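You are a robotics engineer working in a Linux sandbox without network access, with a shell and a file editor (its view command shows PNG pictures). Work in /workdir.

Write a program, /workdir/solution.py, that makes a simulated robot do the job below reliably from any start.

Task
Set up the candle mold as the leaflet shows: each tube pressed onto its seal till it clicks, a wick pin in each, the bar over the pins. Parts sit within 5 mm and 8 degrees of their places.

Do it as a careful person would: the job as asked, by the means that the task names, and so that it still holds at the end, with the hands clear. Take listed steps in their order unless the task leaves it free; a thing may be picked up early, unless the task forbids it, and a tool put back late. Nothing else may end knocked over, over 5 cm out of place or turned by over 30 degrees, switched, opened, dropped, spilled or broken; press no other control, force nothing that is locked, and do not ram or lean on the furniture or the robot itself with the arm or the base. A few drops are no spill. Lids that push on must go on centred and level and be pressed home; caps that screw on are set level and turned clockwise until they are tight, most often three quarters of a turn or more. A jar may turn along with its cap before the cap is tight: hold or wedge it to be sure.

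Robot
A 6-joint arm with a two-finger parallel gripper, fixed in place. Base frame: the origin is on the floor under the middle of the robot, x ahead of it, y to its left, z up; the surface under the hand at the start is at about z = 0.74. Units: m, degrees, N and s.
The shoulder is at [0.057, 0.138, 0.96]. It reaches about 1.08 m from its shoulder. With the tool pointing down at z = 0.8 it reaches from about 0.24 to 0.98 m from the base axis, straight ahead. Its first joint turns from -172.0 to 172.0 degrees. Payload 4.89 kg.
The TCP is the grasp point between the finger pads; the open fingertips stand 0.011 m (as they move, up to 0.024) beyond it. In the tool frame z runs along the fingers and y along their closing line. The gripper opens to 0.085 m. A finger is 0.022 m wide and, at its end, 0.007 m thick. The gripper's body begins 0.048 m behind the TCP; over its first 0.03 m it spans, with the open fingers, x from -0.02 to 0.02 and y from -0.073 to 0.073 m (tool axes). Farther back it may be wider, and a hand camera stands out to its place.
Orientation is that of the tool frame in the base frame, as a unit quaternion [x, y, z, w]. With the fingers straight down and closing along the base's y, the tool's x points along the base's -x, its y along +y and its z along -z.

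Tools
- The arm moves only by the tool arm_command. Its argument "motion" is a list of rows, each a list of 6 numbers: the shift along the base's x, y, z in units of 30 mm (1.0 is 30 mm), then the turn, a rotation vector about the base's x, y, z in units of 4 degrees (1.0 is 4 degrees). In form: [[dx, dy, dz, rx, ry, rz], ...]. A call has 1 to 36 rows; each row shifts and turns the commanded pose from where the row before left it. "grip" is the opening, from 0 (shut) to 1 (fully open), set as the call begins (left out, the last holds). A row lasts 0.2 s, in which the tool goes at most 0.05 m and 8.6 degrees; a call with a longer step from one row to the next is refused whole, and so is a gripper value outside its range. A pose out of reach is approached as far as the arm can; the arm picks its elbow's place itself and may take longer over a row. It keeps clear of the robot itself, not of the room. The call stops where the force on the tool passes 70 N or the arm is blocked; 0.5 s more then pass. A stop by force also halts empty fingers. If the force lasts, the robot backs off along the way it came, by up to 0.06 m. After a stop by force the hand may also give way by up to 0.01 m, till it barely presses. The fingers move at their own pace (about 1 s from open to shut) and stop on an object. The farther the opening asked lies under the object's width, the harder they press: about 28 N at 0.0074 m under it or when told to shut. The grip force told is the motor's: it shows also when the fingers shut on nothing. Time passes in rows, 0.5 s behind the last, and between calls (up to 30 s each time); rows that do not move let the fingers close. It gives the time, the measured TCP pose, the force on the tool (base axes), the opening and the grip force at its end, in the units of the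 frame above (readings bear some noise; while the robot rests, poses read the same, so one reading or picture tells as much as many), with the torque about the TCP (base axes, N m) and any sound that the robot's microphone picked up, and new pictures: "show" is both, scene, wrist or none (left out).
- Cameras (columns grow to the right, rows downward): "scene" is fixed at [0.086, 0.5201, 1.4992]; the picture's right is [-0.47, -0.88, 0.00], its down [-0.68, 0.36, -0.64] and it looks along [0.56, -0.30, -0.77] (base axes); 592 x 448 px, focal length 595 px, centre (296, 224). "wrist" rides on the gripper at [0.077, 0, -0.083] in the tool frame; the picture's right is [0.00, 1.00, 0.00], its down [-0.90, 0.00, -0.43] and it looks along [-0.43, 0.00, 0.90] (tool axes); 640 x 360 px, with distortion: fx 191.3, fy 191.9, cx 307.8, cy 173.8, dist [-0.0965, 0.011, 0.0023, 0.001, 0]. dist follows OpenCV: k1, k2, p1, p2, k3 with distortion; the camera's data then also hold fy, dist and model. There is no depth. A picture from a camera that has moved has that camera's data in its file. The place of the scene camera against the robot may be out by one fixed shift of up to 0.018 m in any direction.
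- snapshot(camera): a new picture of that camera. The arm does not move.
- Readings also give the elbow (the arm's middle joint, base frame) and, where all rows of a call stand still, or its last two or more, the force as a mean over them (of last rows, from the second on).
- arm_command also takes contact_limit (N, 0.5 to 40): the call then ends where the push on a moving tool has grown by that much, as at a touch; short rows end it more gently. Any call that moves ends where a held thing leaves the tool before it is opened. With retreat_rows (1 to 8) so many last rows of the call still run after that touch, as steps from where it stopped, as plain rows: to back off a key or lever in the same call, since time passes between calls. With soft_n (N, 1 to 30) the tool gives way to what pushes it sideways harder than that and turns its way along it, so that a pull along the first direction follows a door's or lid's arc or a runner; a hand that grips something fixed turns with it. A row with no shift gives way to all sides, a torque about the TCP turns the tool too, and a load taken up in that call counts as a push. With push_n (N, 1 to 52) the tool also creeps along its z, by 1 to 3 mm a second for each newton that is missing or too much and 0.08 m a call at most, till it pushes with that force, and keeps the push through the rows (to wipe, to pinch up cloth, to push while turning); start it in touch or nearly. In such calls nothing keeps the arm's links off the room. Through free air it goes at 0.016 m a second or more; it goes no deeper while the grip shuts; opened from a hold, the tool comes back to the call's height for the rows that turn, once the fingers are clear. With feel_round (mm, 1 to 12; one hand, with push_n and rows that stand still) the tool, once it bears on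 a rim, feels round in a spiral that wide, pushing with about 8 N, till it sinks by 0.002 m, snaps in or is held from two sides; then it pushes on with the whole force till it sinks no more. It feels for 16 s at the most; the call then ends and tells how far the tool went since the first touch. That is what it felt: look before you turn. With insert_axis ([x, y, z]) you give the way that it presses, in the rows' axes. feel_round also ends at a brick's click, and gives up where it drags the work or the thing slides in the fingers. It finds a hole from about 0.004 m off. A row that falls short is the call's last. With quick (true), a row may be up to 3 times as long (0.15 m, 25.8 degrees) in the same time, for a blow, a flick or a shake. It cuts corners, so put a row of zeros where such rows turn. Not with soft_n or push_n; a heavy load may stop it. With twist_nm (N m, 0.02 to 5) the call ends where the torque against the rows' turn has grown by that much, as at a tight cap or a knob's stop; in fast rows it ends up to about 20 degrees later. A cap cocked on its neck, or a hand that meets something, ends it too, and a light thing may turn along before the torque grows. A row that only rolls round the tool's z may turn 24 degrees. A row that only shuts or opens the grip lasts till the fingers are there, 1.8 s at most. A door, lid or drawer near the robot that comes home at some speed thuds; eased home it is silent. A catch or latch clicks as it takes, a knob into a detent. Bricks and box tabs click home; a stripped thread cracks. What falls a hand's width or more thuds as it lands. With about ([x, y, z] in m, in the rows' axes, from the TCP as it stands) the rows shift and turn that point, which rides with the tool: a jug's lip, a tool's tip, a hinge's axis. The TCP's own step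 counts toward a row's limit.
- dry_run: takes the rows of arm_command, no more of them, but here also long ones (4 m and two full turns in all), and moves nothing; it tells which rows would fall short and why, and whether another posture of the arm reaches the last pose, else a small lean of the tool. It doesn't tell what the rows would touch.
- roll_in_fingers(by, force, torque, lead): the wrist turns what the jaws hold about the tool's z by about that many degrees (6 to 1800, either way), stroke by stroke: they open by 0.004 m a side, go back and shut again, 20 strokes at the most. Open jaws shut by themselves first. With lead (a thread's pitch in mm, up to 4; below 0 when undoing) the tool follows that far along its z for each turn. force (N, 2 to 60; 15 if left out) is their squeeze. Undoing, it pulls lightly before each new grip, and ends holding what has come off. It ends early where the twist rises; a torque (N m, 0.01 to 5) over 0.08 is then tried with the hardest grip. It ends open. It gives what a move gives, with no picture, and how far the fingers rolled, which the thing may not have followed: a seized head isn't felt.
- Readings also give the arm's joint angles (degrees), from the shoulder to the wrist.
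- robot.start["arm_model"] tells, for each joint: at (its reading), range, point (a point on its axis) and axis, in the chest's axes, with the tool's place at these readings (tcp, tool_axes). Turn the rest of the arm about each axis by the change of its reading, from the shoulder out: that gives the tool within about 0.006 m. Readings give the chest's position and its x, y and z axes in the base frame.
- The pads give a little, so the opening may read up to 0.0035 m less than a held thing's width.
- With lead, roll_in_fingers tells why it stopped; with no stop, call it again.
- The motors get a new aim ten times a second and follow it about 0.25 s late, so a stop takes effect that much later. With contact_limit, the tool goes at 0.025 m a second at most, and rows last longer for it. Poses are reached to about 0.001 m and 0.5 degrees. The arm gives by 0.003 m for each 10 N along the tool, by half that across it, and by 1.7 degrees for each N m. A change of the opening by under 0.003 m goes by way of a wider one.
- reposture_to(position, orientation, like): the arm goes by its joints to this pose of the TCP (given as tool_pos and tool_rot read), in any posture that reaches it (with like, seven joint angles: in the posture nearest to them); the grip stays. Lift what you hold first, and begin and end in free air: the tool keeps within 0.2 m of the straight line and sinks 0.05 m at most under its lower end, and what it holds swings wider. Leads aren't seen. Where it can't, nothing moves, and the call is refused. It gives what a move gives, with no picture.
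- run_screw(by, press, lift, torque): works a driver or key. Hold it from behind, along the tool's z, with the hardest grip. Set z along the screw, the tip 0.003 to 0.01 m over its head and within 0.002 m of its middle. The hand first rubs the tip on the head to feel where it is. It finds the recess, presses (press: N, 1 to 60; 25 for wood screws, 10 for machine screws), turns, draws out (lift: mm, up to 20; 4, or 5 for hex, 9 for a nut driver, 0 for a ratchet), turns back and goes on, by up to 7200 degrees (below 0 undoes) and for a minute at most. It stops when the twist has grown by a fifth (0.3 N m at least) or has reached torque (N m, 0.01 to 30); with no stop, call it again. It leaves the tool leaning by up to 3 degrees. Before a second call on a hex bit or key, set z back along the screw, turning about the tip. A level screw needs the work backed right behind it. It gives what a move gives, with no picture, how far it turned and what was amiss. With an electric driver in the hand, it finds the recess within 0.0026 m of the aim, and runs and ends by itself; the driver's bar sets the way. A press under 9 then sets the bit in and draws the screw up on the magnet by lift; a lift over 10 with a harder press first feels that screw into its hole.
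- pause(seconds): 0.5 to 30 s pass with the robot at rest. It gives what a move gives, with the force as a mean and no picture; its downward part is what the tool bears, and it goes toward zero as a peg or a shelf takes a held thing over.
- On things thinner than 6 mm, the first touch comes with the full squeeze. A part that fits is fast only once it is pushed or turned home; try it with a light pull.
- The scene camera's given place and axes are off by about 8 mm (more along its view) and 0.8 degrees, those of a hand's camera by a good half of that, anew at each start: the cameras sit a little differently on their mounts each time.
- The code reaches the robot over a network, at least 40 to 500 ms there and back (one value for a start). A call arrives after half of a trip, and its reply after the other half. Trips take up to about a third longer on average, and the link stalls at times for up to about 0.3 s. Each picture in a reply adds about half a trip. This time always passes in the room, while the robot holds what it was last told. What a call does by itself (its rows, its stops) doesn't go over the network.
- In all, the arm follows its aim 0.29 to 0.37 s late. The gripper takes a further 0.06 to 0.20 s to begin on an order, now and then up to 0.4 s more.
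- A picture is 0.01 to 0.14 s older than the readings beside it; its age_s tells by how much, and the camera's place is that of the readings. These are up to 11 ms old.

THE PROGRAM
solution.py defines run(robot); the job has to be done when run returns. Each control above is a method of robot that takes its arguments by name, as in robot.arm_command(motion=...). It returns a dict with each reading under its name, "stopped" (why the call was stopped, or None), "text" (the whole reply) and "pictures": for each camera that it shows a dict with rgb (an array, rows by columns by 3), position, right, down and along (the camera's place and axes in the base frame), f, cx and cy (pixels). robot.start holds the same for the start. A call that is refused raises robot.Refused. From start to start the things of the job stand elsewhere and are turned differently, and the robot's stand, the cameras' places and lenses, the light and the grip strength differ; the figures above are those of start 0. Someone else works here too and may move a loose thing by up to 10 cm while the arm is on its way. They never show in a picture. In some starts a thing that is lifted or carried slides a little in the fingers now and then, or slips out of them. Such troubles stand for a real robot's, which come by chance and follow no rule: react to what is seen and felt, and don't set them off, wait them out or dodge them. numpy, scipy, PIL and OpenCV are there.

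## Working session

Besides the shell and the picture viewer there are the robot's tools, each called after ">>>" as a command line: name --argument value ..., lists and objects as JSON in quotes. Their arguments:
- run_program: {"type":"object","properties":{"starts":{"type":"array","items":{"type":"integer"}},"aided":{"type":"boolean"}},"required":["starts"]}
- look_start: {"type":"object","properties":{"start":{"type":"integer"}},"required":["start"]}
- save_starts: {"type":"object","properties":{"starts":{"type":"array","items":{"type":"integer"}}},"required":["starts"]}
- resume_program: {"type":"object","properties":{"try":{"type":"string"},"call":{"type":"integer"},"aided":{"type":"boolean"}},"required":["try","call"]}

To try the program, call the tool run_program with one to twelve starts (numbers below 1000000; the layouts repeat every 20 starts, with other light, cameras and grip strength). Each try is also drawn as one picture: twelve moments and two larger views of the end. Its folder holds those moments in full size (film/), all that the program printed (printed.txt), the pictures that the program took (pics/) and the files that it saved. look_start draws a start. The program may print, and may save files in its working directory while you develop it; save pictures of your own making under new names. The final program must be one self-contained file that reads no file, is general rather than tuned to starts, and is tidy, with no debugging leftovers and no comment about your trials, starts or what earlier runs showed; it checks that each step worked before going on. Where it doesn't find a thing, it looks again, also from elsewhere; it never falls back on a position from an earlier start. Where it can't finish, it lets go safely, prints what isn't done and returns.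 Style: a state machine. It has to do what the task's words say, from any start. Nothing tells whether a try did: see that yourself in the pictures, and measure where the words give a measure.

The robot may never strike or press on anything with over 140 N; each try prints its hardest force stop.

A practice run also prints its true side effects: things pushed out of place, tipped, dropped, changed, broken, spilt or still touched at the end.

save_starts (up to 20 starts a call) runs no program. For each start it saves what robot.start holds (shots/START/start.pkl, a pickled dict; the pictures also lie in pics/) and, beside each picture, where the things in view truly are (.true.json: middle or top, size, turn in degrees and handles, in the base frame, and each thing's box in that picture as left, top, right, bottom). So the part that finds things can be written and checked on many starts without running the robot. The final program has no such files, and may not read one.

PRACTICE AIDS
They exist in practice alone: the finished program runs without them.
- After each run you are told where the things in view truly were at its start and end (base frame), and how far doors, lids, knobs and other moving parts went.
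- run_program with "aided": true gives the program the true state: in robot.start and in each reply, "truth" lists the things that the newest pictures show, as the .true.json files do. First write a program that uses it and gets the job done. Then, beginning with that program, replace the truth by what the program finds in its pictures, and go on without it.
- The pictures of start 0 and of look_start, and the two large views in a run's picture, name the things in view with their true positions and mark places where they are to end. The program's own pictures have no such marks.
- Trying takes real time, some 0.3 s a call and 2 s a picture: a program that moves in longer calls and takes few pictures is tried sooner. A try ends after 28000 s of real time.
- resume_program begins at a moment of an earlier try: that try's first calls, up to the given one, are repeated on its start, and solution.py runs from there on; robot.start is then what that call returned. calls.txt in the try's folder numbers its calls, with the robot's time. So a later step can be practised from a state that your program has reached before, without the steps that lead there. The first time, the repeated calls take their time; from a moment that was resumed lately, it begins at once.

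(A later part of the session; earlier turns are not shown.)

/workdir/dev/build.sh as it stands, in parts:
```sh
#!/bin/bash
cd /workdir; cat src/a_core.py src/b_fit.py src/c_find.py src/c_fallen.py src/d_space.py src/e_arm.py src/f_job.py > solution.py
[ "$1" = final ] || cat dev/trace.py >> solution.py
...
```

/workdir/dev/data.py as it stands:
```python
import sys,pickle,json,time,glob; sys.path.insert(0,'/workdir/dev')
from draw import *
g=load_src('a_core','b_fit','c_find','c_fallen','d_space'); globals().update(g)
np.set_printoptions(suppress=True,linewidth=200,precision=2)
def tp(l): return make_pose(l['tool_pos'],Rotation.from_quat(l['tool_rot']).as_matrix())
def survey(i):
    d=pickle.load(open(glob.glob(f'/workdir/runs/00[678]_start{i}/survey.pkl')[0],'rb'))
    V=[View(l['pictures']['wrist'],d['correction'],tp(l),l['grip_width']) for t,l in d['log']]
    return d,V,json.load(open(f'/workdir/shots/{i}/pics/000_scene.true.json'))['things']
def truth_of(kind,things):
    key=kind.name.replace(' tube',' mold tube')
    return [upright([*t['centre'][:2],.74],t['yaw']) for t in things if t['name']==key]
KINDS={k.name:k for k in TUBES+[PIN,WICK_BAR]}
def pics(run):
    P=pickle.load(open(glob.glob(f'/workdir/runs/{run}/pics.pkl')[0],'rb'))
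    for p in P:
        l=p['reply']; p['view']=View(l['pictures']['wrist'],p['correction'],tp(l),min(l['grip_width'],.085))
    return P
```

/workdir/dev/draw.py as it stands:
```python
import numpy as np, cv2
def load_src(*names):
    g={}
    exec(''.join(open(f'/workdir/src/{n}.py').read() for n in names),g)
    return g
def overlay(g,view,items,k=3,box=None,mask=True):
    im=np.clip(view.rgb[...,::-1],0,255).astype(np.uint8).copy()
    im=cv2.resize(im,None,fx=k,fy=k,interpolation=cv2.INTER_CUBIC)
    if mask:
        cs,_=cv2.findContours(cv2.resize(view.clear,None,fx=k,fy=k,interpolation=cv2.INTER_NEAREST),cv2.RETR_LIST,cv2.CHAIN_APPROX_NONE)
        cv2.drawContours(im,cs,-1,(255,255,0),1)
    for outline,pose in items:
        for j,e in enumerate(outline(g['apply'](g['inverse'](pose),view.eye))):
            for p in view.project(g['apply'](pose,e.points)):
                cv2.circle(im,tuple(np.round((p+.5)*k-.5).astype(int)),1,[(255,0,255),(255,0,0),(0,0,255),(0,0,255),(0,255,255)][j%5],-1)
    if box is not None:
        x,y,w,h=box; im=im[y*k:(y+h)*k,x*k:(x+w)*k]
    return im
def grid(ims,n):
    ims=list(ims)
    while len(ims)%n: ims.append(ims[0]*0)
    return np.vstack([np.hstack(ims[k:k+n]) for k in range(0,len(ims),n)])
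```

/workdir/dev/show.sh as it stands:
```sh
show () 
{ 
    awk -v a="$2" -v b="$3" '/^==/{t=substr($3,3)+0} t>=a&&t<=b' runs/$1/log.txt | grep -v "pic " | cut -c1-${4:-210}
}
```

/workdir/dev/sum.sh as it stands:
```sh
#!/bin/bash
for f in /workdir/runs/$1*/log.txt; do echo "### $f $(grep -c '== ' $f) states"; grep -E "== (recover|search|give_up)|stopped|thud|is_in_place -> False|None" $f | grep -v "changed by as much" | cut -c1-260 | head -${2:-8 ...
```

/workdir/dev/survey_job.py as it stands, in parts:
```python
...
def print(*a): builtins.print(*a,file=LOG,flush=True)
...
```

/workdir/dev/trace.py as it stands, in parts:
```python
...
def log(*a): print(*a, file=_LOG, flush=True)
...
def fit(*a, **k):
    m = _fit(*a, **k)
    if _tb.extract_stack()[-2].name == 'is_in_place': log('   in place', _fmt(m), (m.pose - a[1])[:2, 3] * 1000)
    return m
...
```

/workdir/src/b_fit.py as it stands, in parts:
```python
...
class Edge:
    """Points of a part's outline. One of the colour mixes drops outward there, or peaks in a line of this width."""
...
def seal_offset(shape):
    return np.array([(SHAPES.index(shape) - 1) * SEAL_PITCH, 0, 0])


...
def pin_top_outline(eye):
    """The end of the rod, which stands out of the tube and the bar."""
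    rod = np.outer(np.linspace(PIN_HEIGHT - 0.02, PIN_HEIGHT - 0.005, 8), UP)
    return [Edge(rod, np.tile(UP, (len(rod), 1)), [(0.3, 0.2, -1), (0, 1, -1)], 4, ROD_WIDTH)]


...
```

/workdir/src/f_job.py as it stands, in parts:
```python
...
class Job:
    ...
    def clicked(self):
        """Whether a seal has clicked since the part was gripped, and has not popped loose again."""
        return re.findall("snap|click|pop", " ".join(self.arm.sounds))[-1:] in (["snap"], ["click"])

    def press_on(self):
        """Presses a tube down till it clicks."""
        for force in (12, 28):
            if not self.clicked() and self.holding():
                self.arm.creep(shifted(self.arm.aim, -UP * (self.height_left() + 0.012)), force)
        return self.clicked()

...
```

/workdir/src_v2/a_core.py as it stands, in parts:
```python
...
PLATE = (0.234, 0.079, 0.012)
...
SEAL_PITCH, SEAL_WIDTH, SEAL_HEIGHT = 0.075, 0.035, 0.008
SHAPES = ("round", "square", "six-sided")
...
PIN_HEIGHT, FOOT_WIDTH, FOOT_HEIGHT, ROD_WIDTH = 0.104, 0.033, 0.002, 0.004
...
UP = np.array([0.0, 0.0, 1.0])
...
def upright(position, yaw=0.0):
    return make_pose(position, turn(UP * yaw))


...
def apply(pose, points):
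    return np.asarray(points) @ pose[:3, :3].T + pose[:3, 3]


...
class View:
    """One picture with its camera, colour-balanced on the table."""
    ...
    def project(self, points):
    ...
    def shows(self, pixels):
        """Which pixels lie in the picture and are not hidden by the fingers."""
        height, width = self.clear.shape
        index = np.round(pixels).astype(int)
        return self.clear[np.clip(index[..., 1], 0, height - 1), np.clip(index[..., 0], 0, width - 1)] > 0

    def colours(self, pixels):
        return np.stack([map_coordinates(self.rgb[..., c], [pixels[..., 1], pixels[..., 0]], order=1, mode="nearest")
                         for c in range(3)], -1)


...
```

>>> run_program --starts '[18,30,33,26,29,31]' --aided true

```text
start 18: the program ran to its end; ended at 891 s after 346 calls; force stops 0; side effects: none; picture: runs/019_start18/film.png
truly, at the start (base frame, m): wick pin middle [0.784, 0.235, 0.792], turned 94.0 degrees; wick pin middle [0.794, 0.314, 0.792], turned -126.0 degrees; wick pin middle [0.746, 0.37, 0.792], turned -93.0 degrees; wick bar middle [0.574, 0.192, 0.747], turned 129.0 degrees; round mold tube middle [0.483, 0.581, 0.777], turned 30.0 degrees; square mold tube middle [0.394, 0.329, 0.777], turned -89.0 degrees; six-sided mold tube middle [0.434, 0.495, 0.777], turned 87.0 degrees
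truly, at the end (base frame, m): wick pin middle [0.626, 0.336, 0.812], turned 111.0 degrees; wick pin middle [0.573, 0.388, 0.812], turned -100.0 degrees; wick pin middle [0.678, 0.282, 0.812], turned -93.0 degrees; wick bar middle [0.625, 0.337, 0.834], turned 135.0 degrees; round mold tube middle [0.573, 0.389, 0.79], turned 45.0 degrees; square mold tube middle [0.626, 0.336, 0.79], turned -136.0 degrees; six-sided mold tube middle [0.679, 0.283, 0.79], turned 75.0 degrees; candle mold leaflet middle [0.833, 0.514, 0.873], turned -44.0 degrees

start 30: the program ran to its end; ended at 848 s after 385 calls; force stops 0; side effects: none; picture: runs/019_start30/film.png
truly, at the start (base frame, m): wick pin middle [0.553, 0.25, 0.792], turned 2.0 degrees; wick pin middle [0.554, 0.158, 0.792], turned 110.0 degrees; wick pin middle [0.839, -0.033, 0.792], turned -121.0 degrees; wick bar middle [0.743, 0.207, 0.747], turned -1.0 degrees; round mold tube middle [0.713, 0.002, 0.777], turned -117.0 degrees; square mold tube middle [0.653, -0.132, 0.777], turned -18.0 degrees; six-sided mold tube middle [0.557, -0.215, 0.777], turned -24.0 degrees; candle mold leaflet middle [0.378, 0.036, 0.873], turned 89.0 degrees
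truly, at the end (base frame, m): wick pin middle [0.62, 0.055, 0.812], turned -11.0 degrees; wick pin middle [0.62, -0.019, 0.812], turned 102.0 degrees; wick pin middle [0.62, 0.13, 0.812], turned -106.0 degrees; wick bar middle [0.618, 0.055, 0.834], turned -90.0 degrees; round mold tube middle [0.62, -0.02, 0.79], turned -103.0 degrees; square mold tube middle [0.62, 0.055, 0.79], turned -91.0 degrees; six-sided mold tube middle [0.62, 0.13, 0.79], turned 29.0 degrees; candle mold leaflet middle [0.378, 0.036, 0.873], turned 89.0 degrees

start 33: the program ran to its end; ended at 684 s after 345 calls; force stops 0; side effects: none; picture: runs/019_start33/film.png
truly, at the start (base frame, m): wick pin middle [0.504, -0.316, 0.792], turned 162.0 degrees; wick pin middle [0.553, -0.771, 0.792], turned -126.0 degrees; wick pin middle [0.499, -0.609, 0.792], turned 25.0 degrees; wick bar middle [0.68, -0.559, 0.747], turned -123.0 degrees; round mold tube middle [0.803, -0.261, 0.777], turned -123.0 degrees; square mold tube middle [0.888, -0.276, 0.777], turned -51.0 degrees; six-sided mold tube middle [0.737, -0.216, 0.777], turned 10.0 degrees; corrugated card middle [0.932, -0.044, 0.756], turned -135.0 degrees
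truly, at the end (base frame, m): wick pin middle [0.708, -0.397, 0.812], turned 161.0 degrees; wick pin middle [0.655, -0.45, 0.812], turned -112.0 degrees; wick pin middle [0.728, -0.347, 0.788], turned -44.0 degrees; wick bar middle [0.654, -0.449, 0.838], turned -135.0 degrees; round mold tube middle [0.707, -0.396, 0.79], turned -139.0 degrees; square mold tube middle [0.654, -0.449, 0.79], turned -135.0 degrees; six-sided mold tube middle [0.601, -0.502, 0.79], turned -15.0 degrees; candle mold leaflet middle [0.863, -0.6, 0.873], turned -133.0 degrees

start 26: the program ran to its end; ended at 844 s after 362 calls; force stops 0; side effects: none; picture: runs/019_start26/film.png
truly, at the start (base frame, m): wick pin middle [0.84, 0.125, 0.792], turned -114.0 degrees; wick pin middle [0.791, 0.297, 0.792], turned 13.0 degrees; wick pin middle [0.635, 0.478, 0.792], turned -71.0 degrees; wick bar middle [0.512, 0.185, 0.747], turned 153.0 degrees; round mold tube middle [0.404, 0.305, 0.777], turned 100.0 degrees; square mold tube middle [0.73, 0.386, 0.777], turned 67.0 degrees; six-sided mold tube middle [0.476, 0.486, 0.777], turned 168.0 degrees
truly, at the end (base frame, m): wick pin middle [0.626, 0.336, 0.812], turned -102.0 degrees; wick pin middle [0.572, 0.389, 0.812], turned 33.0 degrees; wick pin middle [0.679, 0.283, 0.812], turned -82.0 degrees; wick bar middle [0.626, 0.335, 0.834], turned 135.0 degrees; round mold tube middle [0.573, 0.389, 0.79], turned -117.0 degrees; square mold tube middle [0.626, 0.336, 0.79], turned 44.0 degrees; six-sided mold tube middle [0.679, 0.283, 0.79], turned -165.0 degrees; candle mold leaflet middle [0.855, 0.476, 0.873], turned -47.0 degrees

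start 29: the program ran to its end; ended at 754 s after 345 calls; force stops 0; side effects: none; picture: runs/019_start29/film.png
truly, at the start (base frame, m): wick pin middle [0.996, 0.186, 0.792], turned 137.0 degrees; wick pin middle [0.858, 0.097, 0.792], turned -63.0 degrees; wick pin middle [0.759, 0.311, 0.792], turned 65.0 degrees; wick bar middle [0.592, 0.216, 0.747], turned -44.0 degrees; round mold tube middle [0.522, 0.154, 0.777], turned -142.0 degrees; square mold tube middle [0.684, 0.018, 0.777], turned 136.0 degrees; six-sided mold tube middle [0.671, 0.421, 0.777], turned -132.0 degrees
truly, at the end (base frame, m): wick pin middle [0.75, 0.213, 0.812], turned 140.0 degrees; wick pin middle [0.697, 0.264, 0.812], turned -50.0 degrees; wick pin middle [0.643, 0.319, 0.812], turned 66.0 degrees; wick bar middle [0.697, 0.265, 0.834], turned -45.0 degrees; round mold tube middle [0.643, 0.318, 0.79], turned 149.0 degrees; square mold tube middle [0.696, 0.265, 0.79], turned 135.0 degrees; six-sided mold tube middle [0.749, 0.212, 0.79], turned -165.0 degrees; candle mold leaflet middle [0.881, 0.456, 0.873], turned -46.0 degrees

start 31: the program ran to its end; ended at 1071 s after 420 calls; force stops 0; side effects: none; picture: runs/019_start31/film.png
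truly, at the start (base frame, m): wick pin middle [0.784, 0.062, 0.792], turned -64.0 degrees; wick pin middle [0.746, 0.338, 0.792], turned -60.0 degrees; wick pin middle [0.653, 0.2, 0.792], turned 125.0 degrees; wick bar middle [0.377, 0.369, 0.747], turned -28.0 degrees; round mold tube middle [0.553, 0.521, 0.777], turned -55.0 degrees; square mold tube middle [0.466, 0.569, 0.777], turned 38.0 degrees; six-sided mold tube middle [0.674, 0.41, 0.777], turned 45.0 degrees; corrugated card middle [0.221, 0.614, 0.756], turned -45.0 degrees; daisy blotter middle [0.284, 0.677, 0.755], turned -45.0 degrees; sheet rest middle [0.284, 0.677, 0.747], turned -45.0 degrees; candle mold leaflet middle [0.803, 0.543, 0.873], turned -46.0 degrees; corrugated card middle [0.348, 0.741, 0.756], turned -45.0 degrees
truly, at the end (base frame, m): wick pin middle [0.625, 0.336, 0.812], turned -31.0 degrees; wick pin middle [0.679, 0.282, 0.812], turned -64.0 degrees; wick pin middle [0.574, 0.388, 0.812], turned 161.0 degrees; wick bar middle [0.626, 0.336, 0.834], turned -45.0 degrees; round mold tube middle [0.573, 0.389, 0.79], turned -71.0 degrees; square mold tube middle [0.626, 0.336, 0.79], turned -45.0 degrees; six-sided mold tube middle [0.679, 0.283, 0.79], turned -105.0 degrees; candle mold leaflet middle [0.803, 0.543, 0.873], turned -46.0 degrees
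```

```bash
cd /workdir; source dev/show.sh; dev/sum.sh 019 0 | cut -c1-170; grep -n "DROP" runs/019_start*/log.txt | cut -c1-110; grep "^==" runs/019_start33/log.txt | tail -42 | cut -c1-90 | grep -v choose
```

```text
### /workdir/runs/019_start18/log.txt 75 states
### /workdir/runs/019_start26/log.txt 80 states
### /workdir/runs/019_start29/log.txt 71 states
### /workdir/runs/019_start30/log.txt 86 states
### /workdir/runs/019_start31/log.txt 84 states
### /workdir/runs/019_start33/log.txt 58 states
runs/019_start18/log.txt:57:   DROP the round tube on its seal [ 2.6  0.  11. ]
runs/019_start18/log.txt:164:   DROP the six-sided tube on its seal [ 4.2 11.1 23.6]
runs/019_start26/log.txt:56:   DROP the round tube on its seal [-9.9 -4.5  7.6]
runs/019_start26/log.txt:204:   DROP the six-sided tube on its seal [ 0.3 -6.5  6.1]
runs/019_start29/log.txt:55:   DROP the round tube on its seal [-8.6  6.4 12.1]
runs/019_start29/log.txt:473:   DROP a wick pin in the six-sided tube [ 1.4  1.8 12.3]
runs/019_start30/log.txt:160:   DROP the six-sided tube on its seal [-1.1 -3.7 13.5]
runs/019_start30/log.txt:341:   DROP the square tube on its seal [ 0.5  1.2 25.5]
runs/019_start31/log.txt:104:   DROP the six-sided tube on its seal [-1.4 -7.5 28. ]
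runs/019_start31/log.txt:255:   DROP the square tube on its seal [ 3.  -5.1 13.1]
runs/019_start33/log.txt:202:   DROP a wick pin in the round tube [-2.4 -6.  14.3]
runs/019_start33/log.txt:430:   DROP the bar over the pins [-0.1 -0.7  3.3]
== grip t=165.0 cpu=23 the square tube on its seal
== carry t=180.9 cpu=24 the square tube on its seal
== seat t=188.9 cpu=24 the square tube on its seal
== release t=201.1 cpu=24 the square tube on its seal
== approach t=205.6 cpu=24 a wick pin in the round tube
== grip t=209.8 cpu=26 a wick pin in the round tube
== carry t=225.5 cpu=26 a wick pin in the round tube
== recover t=236.2 cpu=26 a wick pin in the round tube
== search t=238.5 cpu=26 a wick pin in the round tube
== search t=251.3 cpu=30 a wick pin in the round tube
== approach t=314.1 cpu=43 a wick pin in the round tube
== grip t=322.1 cpu=45 a wick pin in the round tube
== carry t=340.1 cpu=45 a wick pin in the round tube
== seat t=346.2 cpu=45 a wick pin in the round tube
== release t=420.9 cpu=45 a wick pin in the round tube
== approach t=425.0 cpu=46 a wick pin in the square tube
== grip t=430.4 cpu=48 a wick pin in the square tube
== carry t=444.9 cpu=48 a wick pin in the square tube
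== seat t=453.2 cpu=49 a wick pin in the square tube
== release t=476.3 cpu=49 a wick pin in the square tube
== approach t=480.4 cpu=49 the bar over the pins
== grip t=484.5 cpu=51 the bar over the pins
== carry t=501.8 cpu=51 the bar over the pins
== recover t=511.4 cpu=51 the bar over the pins
== search t=513.9 cpu=51 the bar over the pins
== search t=527.5 cpu=55 the bar over the pins
== approach t=629.8 cpu=74 the bar over the pins
== grip t=634.9 cpu=75 the bar over the pins
== carry t=646.8 cpu=75 the bar over the pins
== seat t=651.0 cpu=75 the bar over the pins
== release t=667.4 cpu=75 the bar over the pins
== inspect t=671.5 cpu=75 the bar over the pins
```

View /workdir/runs/019_start33/film.png

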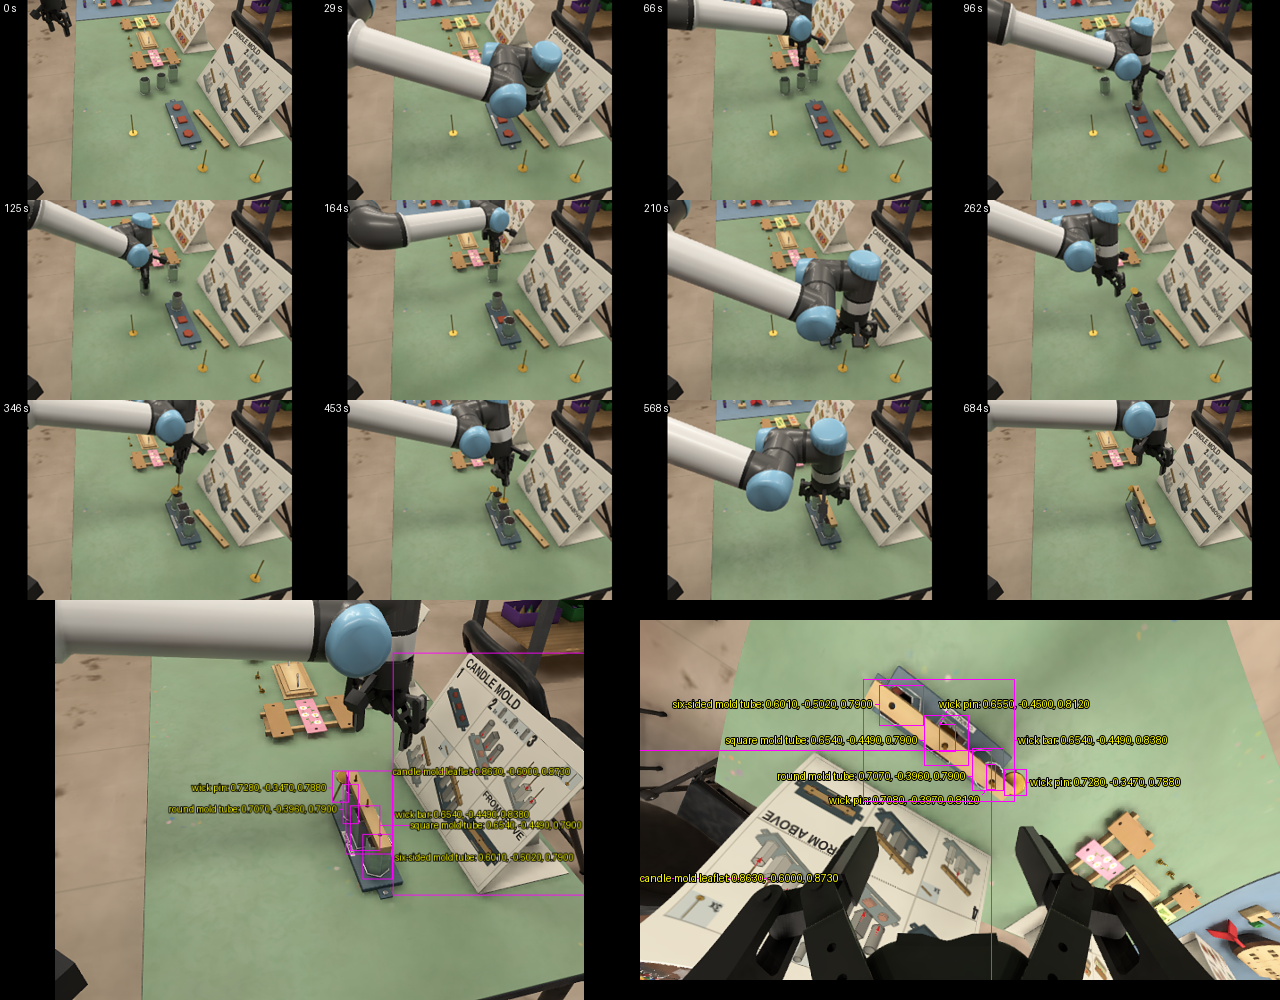

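```bash
cd /workdir; source dev/show.sh; show 019_start33 251 315 200 | grep -v "true \[\|grip': 1.0"; show 019_start33 346 421 150 | grep -v "true \[\|grip': 1.0" | head -32;  show 019_start33 667 700 200 | grep -v "true \[\|grip': 1.0"
```

```text
== choose t=251.3 cpu=30 a wick pin in the round tube
== search t=251.3 cpu=30 a wick pin in the round tube
   notice -> [wick bar [ 679.7 -559.9  739.1] y-122.7 t0.0, wick pin [ 503.9 -316.3  739.1] y-135.0 t0.0]
   in place [ 705.1 -393.   759.1] y-135.0 t0.0 seen [83.] found [10.] [-2.1  3.6]
   is_in_place -> False
   in place [ 655.  -449.7  759.1] y-135.0 t0.0 seen [77.] found [14.] [ 0.8 -0.1]
   is_in_place -> False
   in place [ 601.  -500.4  759.1] y-135.0 t0.0 seen [65.] found [52.] [-0.1  2.2]
   is_in_place -> True
== choose t=314.1 cpu=43 a wick pin in the round tube
   plan -> [0.0201, [ 503.9 -316.3  838.1] y-105.0 t180.0]
   plan -> [0.5253, [ 553.3 -771.3  838.1] y-120.0 t168.0]
== approach t=314.1 cpu=43 a wick pin in the round tube
   plan -> [0.0201, [ 503.9 -316.3  838.1] y-105.0 t180.0]
   notice -> [wick pin [ 504.  -316.1  739.1] y-135.0 t0.0]
   plan -> [0.0174, [ 504.  -316.1  838.1] y-105.0 t180.0]
== seat t=346.2 cpu=45 a wick pin in the round tube
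   held [-0.2 -0.  47.2] -> (array([-0.1, -0.1, 48.1]), array([0.1, 0. , 0. ]))  [100. 100.] found [94. 94.]
     #165 5 {'contact_limit': 5} [ 707.7 -398.4  943.8] err [ 0.6 -1.4  1.6] F [-0.5, 0.1, -0.9] g 0.0044  
   held [-0.1 -0.1 48.1] -> (array([-0.1, -0.3, 48.2]), array([0.1, 0. , 0. ]))  [100. 100.] found [94. 88.]
     #169 5 {'contact_limit': 5} [ 706.8 -395.8  931. ] err [-0.1  1.1 -0.3] F [0.0, 0.2, 0.0] g 0.0044  
     #171 6 {'contact_limit': 2.5} [ 706.5 -397.4  929.1] err [-0.4 -0.5 14.3] F [0.1, -0.2, -0.1] g 0.0044  stopped in row 3: the force on the tool c
     #172 4 {} [ 706.3 -397.   952.6] err [-0.2  0.4  1.3] F [-0.6, -0.4, -1.1] g 0.0044  
   held [-0.1 -0.3 48.2] -> (array([-0.1, -0.3, 47.8]), array([-0., -0.,  0.]))  [100. 100.] found [ 97. 100.]
     #174 4 {'contact_limit': 5} [ 707.3 -395.3  943.3] err [0.4 1.6 1.4] F [0.3, 0.0, -0.4] g 0.0044  
   held [-0.1 -0.3 47.8] -> (array([-0.1, -0.3, 47.7]), array([ 0., -0., -0.]))  [100. 100.] found [94. 88.]
     #177 5 {'contact_limit': 5} [ 707.4 -397.3  931.6] err [ 0.5 -0.4  0.8] F [-0.2, 0.0, 0.2] g 0.0044  
     #179 6 {'contact_limit': 2.5} [ 706.7 -396.8  929.7] err [-0.2  0.1 15.7] F [0.2, 0.0, 0.0] g 0.0044  stopped in row 3: the force on the tool cha
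     #180 4 {} [ 706.1 -396.9  951.3] err [-0.6 -0.1  0.5] F [0.4, -0.4, -0.6] g 0.0044  
   held [-0.1 -0.3 47.7] -> (array([-0. , -0.4, 47.7]), array([0., 0., 0.]))  [100. 100.] found [97. 94.]
     #182 4 {'contact_limit': 5} [ 707.4 -397.1  942.3] err [-0.5 -1.3  0.5] F [-0.4, 0.6, -1.1] g 0.0044  
   held [-0.  -0.4 47.7] -> (array([ 0. , -0.2, 47.5]), array([-0.,  0., -0.]))  [100. 100.] found [94. 88.]
     #186 5 {'contact_limit': 5} [ 708.4 -394.6  931.1] err [0.4 1.2 0.6] F [-0.7, 0.7, 0.4] g 0.0044  
     #188 6 {'contact_limit': 2.5} [ 708.4 -396.1  930.4] err [ 0.4 -0.3 16.7] F [0.3, -1.2, 1.1] g 0.0044  stopped in row 3: the force on the tool ch
     #189 4 {} [ 708.1 -396.1  950.2] err [-0.3  0.  -0.3] F [0.8, -1.0, 0.1] g 0.0044  
   held [ 0.  -0.2 47.5] -> (array([-0. , -0.1, 47.6]), array([-0.1, -0. , -0. ]))  [100. 100.] found [94. 94.]
     #191 4 {'contact_limit': 5} [ 705.2 -395.6  941.4] err [-0.8  0.2 -0.3] F [-1.6, -0.7, -0.6] g 0.0044  
   held [-0.  -0.1 47.6] -> (array([ 0.1, -0.1, 48. ]), array([ 0.1,  0.1, -0. ]))  [100. 100.] found [94. 94.]
     #195 5 {'contact_limit': 5} [ 705.7 -395.8  931. ] err [-0.3 -0.  -0. ] F [-0.4, -0.7, -0.8] g 0.0044  
     #196 6 {'contact_limit': 2.5} [ 705.8 -396.1  929.5] err [-0.2 -0.3 15.4] F [0.0, -0.7, -0.3] g 0.0044  stopped in row 3: the force on the tool c
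     #197 4 {} [ 706.5 -395.3  951.6] err [0.7 0.8 0.6] F [0.2, -0.2, -0.2] g 0.0044  
   held [ 0.1 -0.1 48. ] -> (array([ 0.1, -0.2, 47.5]), array([ 0., -0., -0.]))  [100. 100.] found [ 97. 100.]
     #199 4 {'contact_limit': 5} [ 706.9 -398.6  941.9] err [ 0.9 -0.7  0.4] F [-0.1, -0.2, -0.9] g 0.0044  
   held [ 0.1 -0.2 47.5] -> (array([ 0. , -0.4, 46.6]), array([-0. , -0.1,  0. ]))  [100. 100.] found [97. 88.]
     #203 5 {'contact_limit': 5} [ 706.7 -397.6  931.1] err [0.9 0.3 1.4] F [0.2, -0.9, -1.5] g 0.0044  
     #205 6 {'contact_limit': 2.5} [ 705.5 -397.8  928.2] err [-0.3  0.1 15.8] F [-0.4, 0.7, -0.3] g 0.0044 pop stopped in row 4: the force on the too
     #206 4 {} [ 705.4 -397.5  950.3] err [-0.1  0.3  0.6] F [0.2, -0.4, -0.1] g 0.0044  
   held [ 0.  -0.4 46.6] -> (array([ 0.3, -0. , 48.1]), array([-0.1,  0.1,  0. ]))  [100. 100.] found [ 97. 100.]
== release t=667.4 cpu=75 the bar over the pins
     #339 1 {'grip': 0.49411764705882344} [ 632.2 -470.9  858.4] err [ 0.  -0.1  0. ] F [0.3, -0.3, -0.3] g 0.042  
     #340 6 {} [ 631.9 -469.8  906.7] err [0.1 0.6 0.3] F [0.6, 0.0, -0.4] g 0.042  
   in place [ 654.1 -450.1  826.1] y-134.9 t0.0 seen [100. 100.] found [80. 56.] [-0.  -0.6]
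   is_in_place -> True
== choose t=671.5 cpu=75 the bar over the pins
== inspect t=671.5 cpu=75 the bar over the pins
   in place [ 707.2 -396.5  759.1] y-135.0 t0.0 seen [100.] found [100.] [-0.   0.1]
   is_in_place -> True
   in place [ 654.4 -449.6  759.1] y-135.0 t0.0 seen [100.] found [75.] [0.2 0. ]
   is_in_place -> True
   in place [ 601.1 -502.6  759.1] y-135.0 t0.0 seen [100.] found [50.] [-0.  0.]
   is_in_place -> False
   in place [ 601.  -502.6  759.1] y-135.0 t0.0 seen [100.] found [62.] [-0.1  0. ]
   is_in_place -> True
   in place [ 654.2 -450.7  826.1] y-135.5 t0.0 seen [100. 100.] found [88. 89.] [ 0.  -1.1]
   is_in_place -> True
```

```bash
cd /workdir; cat runs/01[2-9]*/log.txt | grep -o "g 0\.[0-9]* [a-z, ]*" | sed 's/stopped.*//; s/g 0\.[0-9]* //' | sort | uniq -c; grep -H " pop" runs/01[2-9]*/log.txt | cut -c1-170
cat > dev/mk_pins.py <<'E'
from data import *
out=[]
for f in sorted(glob.glob('/workdir/runs/01[4-9]_start*/pics.pkl')+glob.glob('/workdir/runs/02*_start*/pics.pkl')):
    run=f.split('/')[3]; P=pickle.load(open(f,'rb')); groups=[]
    for i,p in enumerate(P):
        w=[x for x in ('release','inspect','search') if x in p['where']]
        if not w or 'truth' not in p['reply'] or 'notice_fallen' in p['where']: continue
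        if w[0]=='search':
            if 'overview' in p['where']: continue
            if groups and groups[-1][0]=='search' and groups[-1][1][-1]==i-1 and len(groups[-1][1])<6: groups[-1][1].append(i); continue
        groups.append((w[0],[i]))
    for w,I in groups:
        T=[t for i in I for t in P[i]['reply']['truth']]; base=P[I[0]]['base']; lab=[]
        for s in SHAPES:
            pose=base@upright(seal_offset(s)+UP*(PLATE[2]+SEAL_HEIGHT))
            near=lambda n,z:any(n in t['name'] and np.linalg.norm(t['centre'][:2]-pose[:2,3])<.005 and abs(t['centre'][2]-z)<.006 for t in T)
            if near('tube',.79): lab.append((pose,near('wick pin',.812),any('bar' in t['name'] and t['centre'][2]>.82 for t in T)))
        if lab: out.append(dict(run=run,I=I,w=w,lab=lab,pics=[(P[i]['reply']['pictures']['wrist'],P[i]['correction'],tp(P[i]['reply']),min(P[i]['reply']['grip_width'],.085)) for i in I]))
pickle.dump(out,open('/tmp/pins.pkl','wb')); print(len(out))
E
python dev/mk_pins.py; cat > dev/t_pins.py <<'E'
from data import *
import collections
D=pickle.load(open('/tmp/pins.pkl','rb')); R=collections.defaultdict(list)
def mk(mixes,c):
    def o(eye):
        rod = np.outer(np.linspace(PIN_HEIGHT - 0.02, PIN_HEIGHT - 0.005, 8), UP)
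        return [Edge(rod, np.tile(UP, (len(rod), 1)), mixes, c, ROD_WIDTH)]
    return o
O=dict(now=pin_top_outline,blue=mk([(0.3,0.2,-1)],4),blue8=mk([(0.3,0.2,-1)],8),gb=mk([(0,0.7,-1)],5),rb=mk([(0.5,0.3,-1)],6))
for d in D:
    V=[View(*p) for p in d['pics']]
    for pose,pos,bar in d['lab']:
        row={}
        for n,o in O.items():
            m=fit(o,pose,V,(.002,.002,0,0,0,0),(4,2.5,1.5)); row[n]=m.found[0]
            if n=='now':
                if m.seen[0]<.3: break
                pts=apply(m.pose,o(UP)[0].points); C=np.vstack([v.colours(v.project(pts))[v.shows(v.project(pts))] for v in V])
                wr=(C[:,0]-C[:,2])/(C[:,0]+C[:,2]+10); row['warm']=np.median(wr); row['yel']=np.median((C[:,1]-C[:,2])/(C[:,1]+C[:,2]+10))
        else: R[d['w'],pos,bar].append(row)
for k in sorted(R):
    print(k,len(R[k]),' '.join('%s %s'%(n,np.percentile([r[n] for r in R[k]],[0,3,50] if k[1] else [50,97,100]).round(2)) for n in R[k][0]))
E
python dev/t_pins.py
```

```text
   5263  
      5 pop 
    102 snap 
      9 thud 
      1 thud, thud 
runs/013_start10/log.txt:     #199 7 {'contact_limit': 5} [622.4 -21.6 915.4] err [-1.1  0.4 -1.1] F [-0.1, 0.3, -0.6] g 0.004 pop stopped in row 7: the force on the tool
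runs/013_start11/log.txt:     #91 3 {} [626.  337.  845.3] err [0.  1.  3.2] F [0.6, 0.3, -0.8] g 0.0403 pop 
runs/013_start12/log.txt:     #84 1 {'grip': 0.6823529411764705} [625.3 407.1 815.7] err [0. 0. 0.] F [0.2, -0.1, -0.3] g 0.0583 pop 
runs/014_start1/log.txt:     #146 4 {'grip': 0.18823529411764706} [601.5 357.4 968.4] err [-0.5 -0.8 -0.1] F [0.4, -0.3, -0.9] g 0.0162 pop 
runs/019_start33/log.txt:     #205 6 {'contact_limit': 2.5} [ 705.5 -397.8  928.2] err [-0.3  0.1 15.8] F [-0.4, 0.7, -0.3] g 0.0044 pop stopped in row 4: the force on th
192
('inspect', False, True) 2 now [0.56 0.62 0.62] warm [0.26 0.29 0.29] yel [0.19 0.2  0.2 ] blue [0.56 0.62 0.62] blue8 [0.44 0.5  0.5 ] gb [0.38 0.38 0.38] rb [0. 0. 0.]
('inspect', True, True) 88 now [0.62 0.62 1.  ] warm [0.42 0.43 0.5 ] yel [0.31 0.32 0.38] blue [0.62 0.62 1.  ] blue8 [0.62 0.62 1.  ] gb [0.5  0.75 1.  ] rb [0.5 0.7 1. ]
('release', False, False) 148 now [0.   0.25 0.43] warm [0.26 0.37 0.45] yel [0.08 0.11 0.15] blue [0.   0.25 0.38] blue8 [0.   0.25 0.29] gb [0.   0.25 0.29] rb [0.   0.25 0.29]
('release', False, True) 1 now [1. 1. 1.] warm [0.45 0.45 0.45] yel [0.2 0.2 0.2] blue [1. 1. 1.] blue8 [1. 1. 1.] gb [0. 0. 0.] rb [0. 0. 0.]
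('release', True, False) 76 now [0.38 1.   1.  ] warm [0.33 0.35 0.45] yel [0.27 0.3  0.41] blue [0.   0.38 1.  ] blue8 [0. 0. 1.] gb [0.   0.78 1.  ] rb [0.   0.81 1.  ]
('release', True, True) 43 now [0.12 0.29 1.  ] warm [0.03 0.37 0.58] yel [0.04 0.27 0.47] blue [0.12 0.29 1.  ] blue8 [0.12 0.29 1.  ] gb [0.   0.35 1.  ] rb [0. 1. 1.]
('search', False, False) 58 now [0.09 0.32 0.52] warm [0.05 0.26 0.28] yel [0.09 0.12 0.13] blue [0.09 0.32 0.45] blue8 [0.06 0.22 0.28] gb [0.04 0.21 0.28] rb [0.02 0.19 0.25]
('search', False, True) 5 now [0.23 0.3  0.3 ] warm [0.23 0.24 0.24] yel [0.17 0.17 0.17] blue [0.19 0.33 0.34] blue8 [0.17 0.23 0.23] gb [0.12 0.17 0.17] rb [0.14 0.37 0.4 ]
('search', True, False) 19 now [0.73 0.85 1.  ] warm [0.28 0.3  0.43] yel [0.24 0.26 0.37] blue [0.73 0.79 1.  ] blue8 [0.71 0.72 1.  ] gb [0.73 0.83 1.  ] rb [0.73 0.83 1.  ]
('search', True, True) 4 now [0.17 0.17 0.28] warm [0.24 0.25 0.27] yel [0.17 0.17 0.2 ] blue [0.1  0.11 0.28] blue8 [0.1  0.11 0.28] gb [0.08 0.09 0.21] rb [0.08 0.09 0.18]
```

```bash
cd /workdir; python - <<'E'
def sub(f,a,b):
    s=open(f).read(); assert s.count(a)==1,(f,a,s.count(a)); open(f,'w').write(s.replace(a,b))
sub('src/b_fit.py','[(0.3, 0.2, -1), (0, 1, -1)], 4, ROD_WIDTH','[(0.5, 0.3, -1)], 6, ROD_WIDTH')
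sub('src/f_job.py','''        """Presses a tube down till it clicks."""
''','''        """Presses a tube down till it clicks."""
        self.arm.sounds.clear()
''')
sub('src/f_job.py','has clicked since the part was gripped, and','has clicked under the tube last gripped, and')
E
cat > dev/flow.py <<'E'
import re,glob,sys
# one line of states per try
for pat in sys.argv[1:]:
  for f in sorted(glob.glob(f'/workdir/runs/{pat}*/log.txt')):
    out=[]; tries=0
    for l in open(f):
        m=re.match(r'== (\w+) t=([\d.]+) cpu=\d+ (.*)',l)
        if m:
            s,t,w=m.groups()
            if s=='grip': out.append(' | %d %s'%(float(t),('pin>' if 'pin in' in w else '')+(w.split()[-2] if 'pin in' in w else w.split()[1] if 'table' not in w else 'REST '+w.split()[1])[:9])); tries=0
            elif s in('recover','give_up'): out.append(' '+s.upper()[:3])
            elif s=='search': out.append(' s')
            elif s=='put_down' and 'table' not in w: out.append(' PUT')
        elif 'DROP' in l: out.append(' DROP')
        elif 'left the tool' in l: out.append(' SLIP')
        elif 'blocked' in l: out.append(' BLOCKED')
        elif 'notice_fallen -> True' in l: out.append(' F')
        elif 'notice_perched -> True' in l: out.append(' P')
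        elif 'is_in_place -> False' in l and s in('release','inspect'): out.append(' notin')
        elif l.startswith('   held') and s=='seat':
            tries+=1
            if tries%2 and tries>1: out.append(' again')
            if '-> None' in l: out.append(' nohold')
        elif 'stopped in row' in l and s in('grip','approach','carry','search','calibrate','release'): out.append(' touch:'+s)
        if l.startswith('   held') and '-> (' in l:
            a=re.findall(r'-?\d+\.\d*',l); d=float(a[5])-float(a[2])
            if abs(d)>3: out.append(' slid%.0f'%d)
    print(f.split('/')[3].replace('start',''),''.join(out))
E
python dev/flow.py 019 017
```

```text
019_18  | 72 round DROP REC s s P | 191 round | 227 six-sided DROP REC s s s F | 469 REST six- s s | 575 square | 628 six-sided | 674 pin>round | 726 pin>square | 785 pin>six-sided | 834 bar
019_26  | 66 round DROP REC s s F | 227 square | 270 six-sided DROP REC s s P F | 423 six-sided | 458 REST roun s | 510 round | 550 pin>round | 596 pin>square | 650 pin>six-sided | 701 bar SLIP REC s s | 788 bar
019_29  | 67 round DROP REC s s F | 227 REST roun s s | 327 six-sided | 376 round | 418 square | 458 pin>round | 511 pin>square s | 595 pin>six-sided DROP REC s s | 692 bar
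019_30  | 67 round REC s s P | 175 round | 218 six-sided DROP REC s s P | 336 six-sided | 375 square REC s | 408 square SLIP REC s | 460 square DROP REC s s P | 575 square | 617 pin>round slid8 | 676 pin>square | 727 pin>six-sided | 784 bar
019_31  | 69 round | 115 six-sided DROP REC s s F | 284 REST six- s s | 387 square DROP REC s s F s | 634 REST squa s s | 737 six-sided | 791 square | 837 pin>round | 897 pin>square | 948 pin>six-sided | 1007 bar
019_33  | 66 round | 113 six-sided | 165 square | 209 pin>round DROP REC s s | 322 pin>round again again again again again | 430 pin>square | 484 bar DROP REC s s F | 634 bar notin
017_10  | 66 round REC s | 107 square | 151 six-sided | 197 round | 242 pin>round | 295 pin>square | 354 pin>six-sided | 403 bar slid6
017_13  | 71 round | 126 six-sided | 178 square SLIP REC s s F | 339 REST squa s | 395 square | 452 pin>round | 517 pin>square | 584 pin>six-sided | 639 bar
017_18  | 71 round | 116 six-sided | 164 square REC s s s s s s s s s s GIV
017_19  | 73 round | 126 square | 181 six-sided SLIP REC s | 235 six-sided | 288 pin>round | 344 pin>square | 404 pin>six-sided | 472 bar SLIP REC s | 520 bar
017_5  | 72 round | 124 square REC s | 163 six-sided | 218 square | 267 pin>round | 337 pin>square | 406 pin>six-sided | 464 bar
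017_8  | 66 round REC s | 101 six-sided | 146 square SLIP REC s s F | 299 REST squa s s | 389 round | 430 square | 475 pin>round | 524 pin>square | 577 pin>six-sided | 624 bar
```

```bash
cd /workdir; source dev/show.sh; show 019_start30 67 100 190 | grep -v "grip': 1.0" | head -32; show 019_start26 170 230 190 | grep -v "true \[\|grip': 1.0" | head -20;  show 019_start31 500 640 190 | grep -v "true \[\|grip': 1.0" | head -24
```

```text
== grip t=67.5 cpu=19 the round tube on its seal
     #22 1 {'grip': 0.6823529411764705} [713.3  -0.1 880.3] err [-0.1 -1.9  0.4] F [0.1, 0.7, 0.5] g 0.0586  
     #23 5 {} [714.1   1.2 843.2] err [ 1.7 -1.2 -0.7] F [-0.2, -0.3, 0.5] g 0.0586  
       true [0.713, 0.002, 0.777] -117.0 0 in tool [ 1.  -0.2 67.3]
   fit [712.3   0.8 738.9] y90.0 t0.0 seen [100. 100. 100.] found [ 94.  91. 100.]
     #26 11 {'contact_limit': 5} [711.5   0.6 805.2] err [-0.8 -0.2  1.3] F [-0.3, -0.1, 0.7] g 0.0586  
       true [0.713, 0.002, 0.777] -117.0 0 in tool [-0.9 -1.7 28.2]
   fit [711.2   0.8 738.9] y90.0 t0.0 seen [100. 100. 100.] found [53. 69. 83.]
     #28 1 {'contact_limit': 5} [710.6   0.3 805.2] err [-0.6 -0.5  1.3] F [-0.6, 0.4, 0.3] g 0.0586  
     #32 1 {'grip': 0.0} [710.9   1.  804.1] err [-0.3  0.2  0.2] F [-1.0, 0.4, 3.3] g 0.0405  
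       true [0.711, 0.001, 0.778] -118.0 0 in tool [ 0.1 -0.  26.1]
   fit [709.2   0.2 738.9] y90.0 t0.0 seen [ 78.  72. 100.] found [ 48.  78. 100.]
     #34 5 {} [710.3   1.4 815.4] err [-0.9  0.6 -0.5] F [-0.5, -0.8, -1.3] g 0.0405  
== carry t=89.8 cpu=19 the round tube on its seal
       true [0.711, 0.001, 0.789] -118.0 0 in tool [ 0.6 -0.5 26.6]
   held [ 0.4  1.9 27.7] -> (array([ 0. ,  1.8, 28.2]), array([ 0.1, -0.5,  0. ]))  [ 78.  78. 100.] found [ 64.  76. 100.]
     #36 15 {} [622.  -18.6 853.5] err [ 1.   0.1 -1.1] F [0.1, -0.2, 1.3] g 0.0062  
   bring_over -> False
== recover t=95.6 cpu=19 the round tube on its seal
     #37 1 {'grip': 0.6823529411764705} [622.1 -18.6 854. ] err [ 1.1  0.1 -0.6] F [-0.2, -0.3, 0.4] g 0.0585  
     #38 6 {} [621.8 -18.4 901.9] err [ 0.8  0.4 -0.7] F [0.1, 0.2, 0.9] g 0.0585  
== choose t=99.5 cpu=19 the round tube on its seal
== search t=99.5 cpu=19 the round tube on its seal
       true [0.63, -0.017, 0.793] -102.0 11 in tool [ 31.3 126.2 192.2]
       true [0.63, -0.017, 0.793] -102.0 11 in tool [ 31.6 -71.8 193.4]
       true [0.63, -0.017, 0.793] -102.0 11 in tool [  30.8 -272.   194.7]
   notice -> [wick pin [838.3 -31.8 738.9] y90.0 t0.0, wick pin [553.1 158.7 738.9] y90.0 t0.0, six-sided tube [ 556.5 -214.9  738.9] y96.1 t0.0, wick bar [742.2 207.7 738.9] y178.8 t0.0, sq
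== choose t=220.2 cpu=43 the round tube on its seal
   rests_for -> [round tube [329.  378.  738.5] y-45.0 t0.0, round tube [366.4 379.7 762.5] y86.5 t91.9]
   plan -> [inf, None]
   plan -> [inf, None]
   plan -> [0.0546, [730.5 385.5 803.5] y-22.2 t180.0]
   plan -> [1.5436, [475.8 487.  803.5] y-70.1 t156.0]
== approach t=220.2 cpu=46 the square tube on its seal
   plan -> [0.0546, [730.5 385.5 803.5] y-22.2 t180.0]
   notice -> [wick pin [790.8 296.3 738.5] y-45.0 t0.0, wick pin [634.7 477.8 738.5] y-45.0 t0.0, square tube [729.8 385.5 738.5] y-22.5 t0.0]
   plan -> [0.0554, [729.8 385.5 803.5] y-22.5 t180.0]
== grip t=227.9 cpu=48 the square tube on its seal
     #73 1 {'grip': 0.6823529411764705} [728.8 384.8 878.9] err [-1.7 -0.7 -0.6] F [-0.4, 0.4, -0.8] g 0.0578  
     #74 5 {} [728.4 384.  843.1] err [-1.4 -1.5 -0.4] F [-0.5, -0.2, -0.3] g 0.0578  
   fit [730.  385.6 738.5] y-22.5 t0.0 seen [100. 100. 100.] found [100. 100. 100.]
     #78 11 {'contact_limit': 5} [729.8 386.  803.2] err [-0.2  0.4 -0.3] F [-0.5, 0.1, 0.1] g 0.0578  
   fit [730.  385.6 738.5] y-22.2 t0.0 seen [100.  98. 100.] found [100. 100. 100.]
     #80 1 {'contact_limit': 5} [729.8 386.  803.3] err [-0.2  0.4 -0.2] F [0.6, 0.0, -1.0] g 0.0578  
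     #81 1 {'grip': 0.0} [729.8 386.  803.4] err [-0.2  0.4 -0.1] F [-0.2, 0.0, 0.0] g 0.0403  
   fit [730.  385.5 738.5] y-22.6 t0.0 seen [ 58.  55. 100.] found [100. 100. 100.]
     #83 5 {} [729.4 386.1 815.9] err [-0.6  0.5  0.4] F [-0.1, 0.2, -0.4] g 0.0403  
== choose t=563.9 cpu=118 the square tube on its seal
== search t=563.9 cpu=118 the square tube on its seal
   notice -> [wick bar [376.7 370.2 738.8] y-28.4 t0.0, wick pin [745.9 339.1 738.8] y-45.0 t0.0, wick pin [635.9 164.5 738.8] y-45.0 t0.0, wick pin [784.   62.5 738.8] y-45.0 t0.0, six-side
== choose t=615.8 cpu=123 the square tube on its seal
   rests_for -> [square tube [498.6  96.2 738.8] y-45.0 t0.0, square tube [511.4  61.  761.3] y112.0 t91.2]
   plan -> [4.5273, [712.5 186.2 767.7] y110.0 t145.8]
== approach t=615.8 cpu=124 the square tube on the table
   plan -> [4.5273, [712.5 186.2 767.7] y110.0 t145.8]
   plan -> [3.9232, [712.5 186.2 767.7] y110.0 t145.8]
== grip t=634.9 cpu=125 the square tube on the table
     #198 1 {'grip': 0.6823529411764705} [709.7 186.1 883.7] err [-2.7 -0.1  0. ] F [0.8, 0.0, -1.0] g 0.0582  
     #199 7 {} [709.5 187.2 816.5] err [-3.   1.   0.8] F [-0.2, 0.8, 0.0] g 0.0582  
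     #202 12 {'contact_limit': 5} [712.7 186.2 768.6] err [0.2 0.  0.9] F [0.3, -0.4, -0.1] g 0.0582  
     #203 1 {'grip': 0.0} [712.7 186.2 768.9] err [0.2 0.  1.2] F [0.3, -0.6, -0.8] g 0.0404  
     #204 5 {} [714.6 186.5 779.6] err [ 2.1  0.3 -0.1] F [0.0, 0.5, -0.2] g 0.0404  
```

```bash
cd /workdir; ls; ls src dev; wc -l src/*.py; cat dev/build.sh
```

```text
__pycache__
dev
log.txt
pics
runs
shots
solution.py
src
src_v1
src_v2
start0
v
dev:
all0.pkl
ba.py
ba2.py
build.sh
data.py
draw.py
fault.py
fix0.pkl
flow.py
geo.py
lib0.py
mk_pins.py
mk_tubes.py
mont.py
sheet.py
show.sh
sum.sh
survey_job.py
t5.py
t_area.py
t_base.py
t_close.py
t_dim.py
t_edge.py
t_fallen.py
t_find.py
t_fit.py
t_flip.py
t_flip2.py
t_held.py
t_k.py
t_leaf.py
t_look.py
t_margin.py
t_moves.py
t_orth.py
t_other.py
t_perch.py
t_pins.py
t_refuse.py
t_rel.py
t_seed.py
t_shape.py
t_slide.py
t_tubes.py
t_v.py
t_votes.py
trace.py
x0.pkl

src:
a_core.py
b_fit.py
c_fallen.py
c_find.py
d_space.py
e_arm.py
f_job.py
  285 src/a_core.py
  208 src/b_fit.py
  145 src/c_fallen.py
  126 src/c_find.py
  129 src/d_space.py
   73 src/e_arm.py
  573 src/f_job.py
 1539 total
#!/bin/bash
cd /workdir; cat src/a_core.py src/b_fit.py src/c_find.py src/c_fallen.py src/d_space.py src/e_arm.py src/f_job.py > solution.py
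[ "$1" = final ] || cat dev/trace.py >> solution.py
[ "$1" = fault ] && { echo "$2" >> solution.py; cat dev/fault.py >> solution.py; }
python -m py_compile solution.py
```

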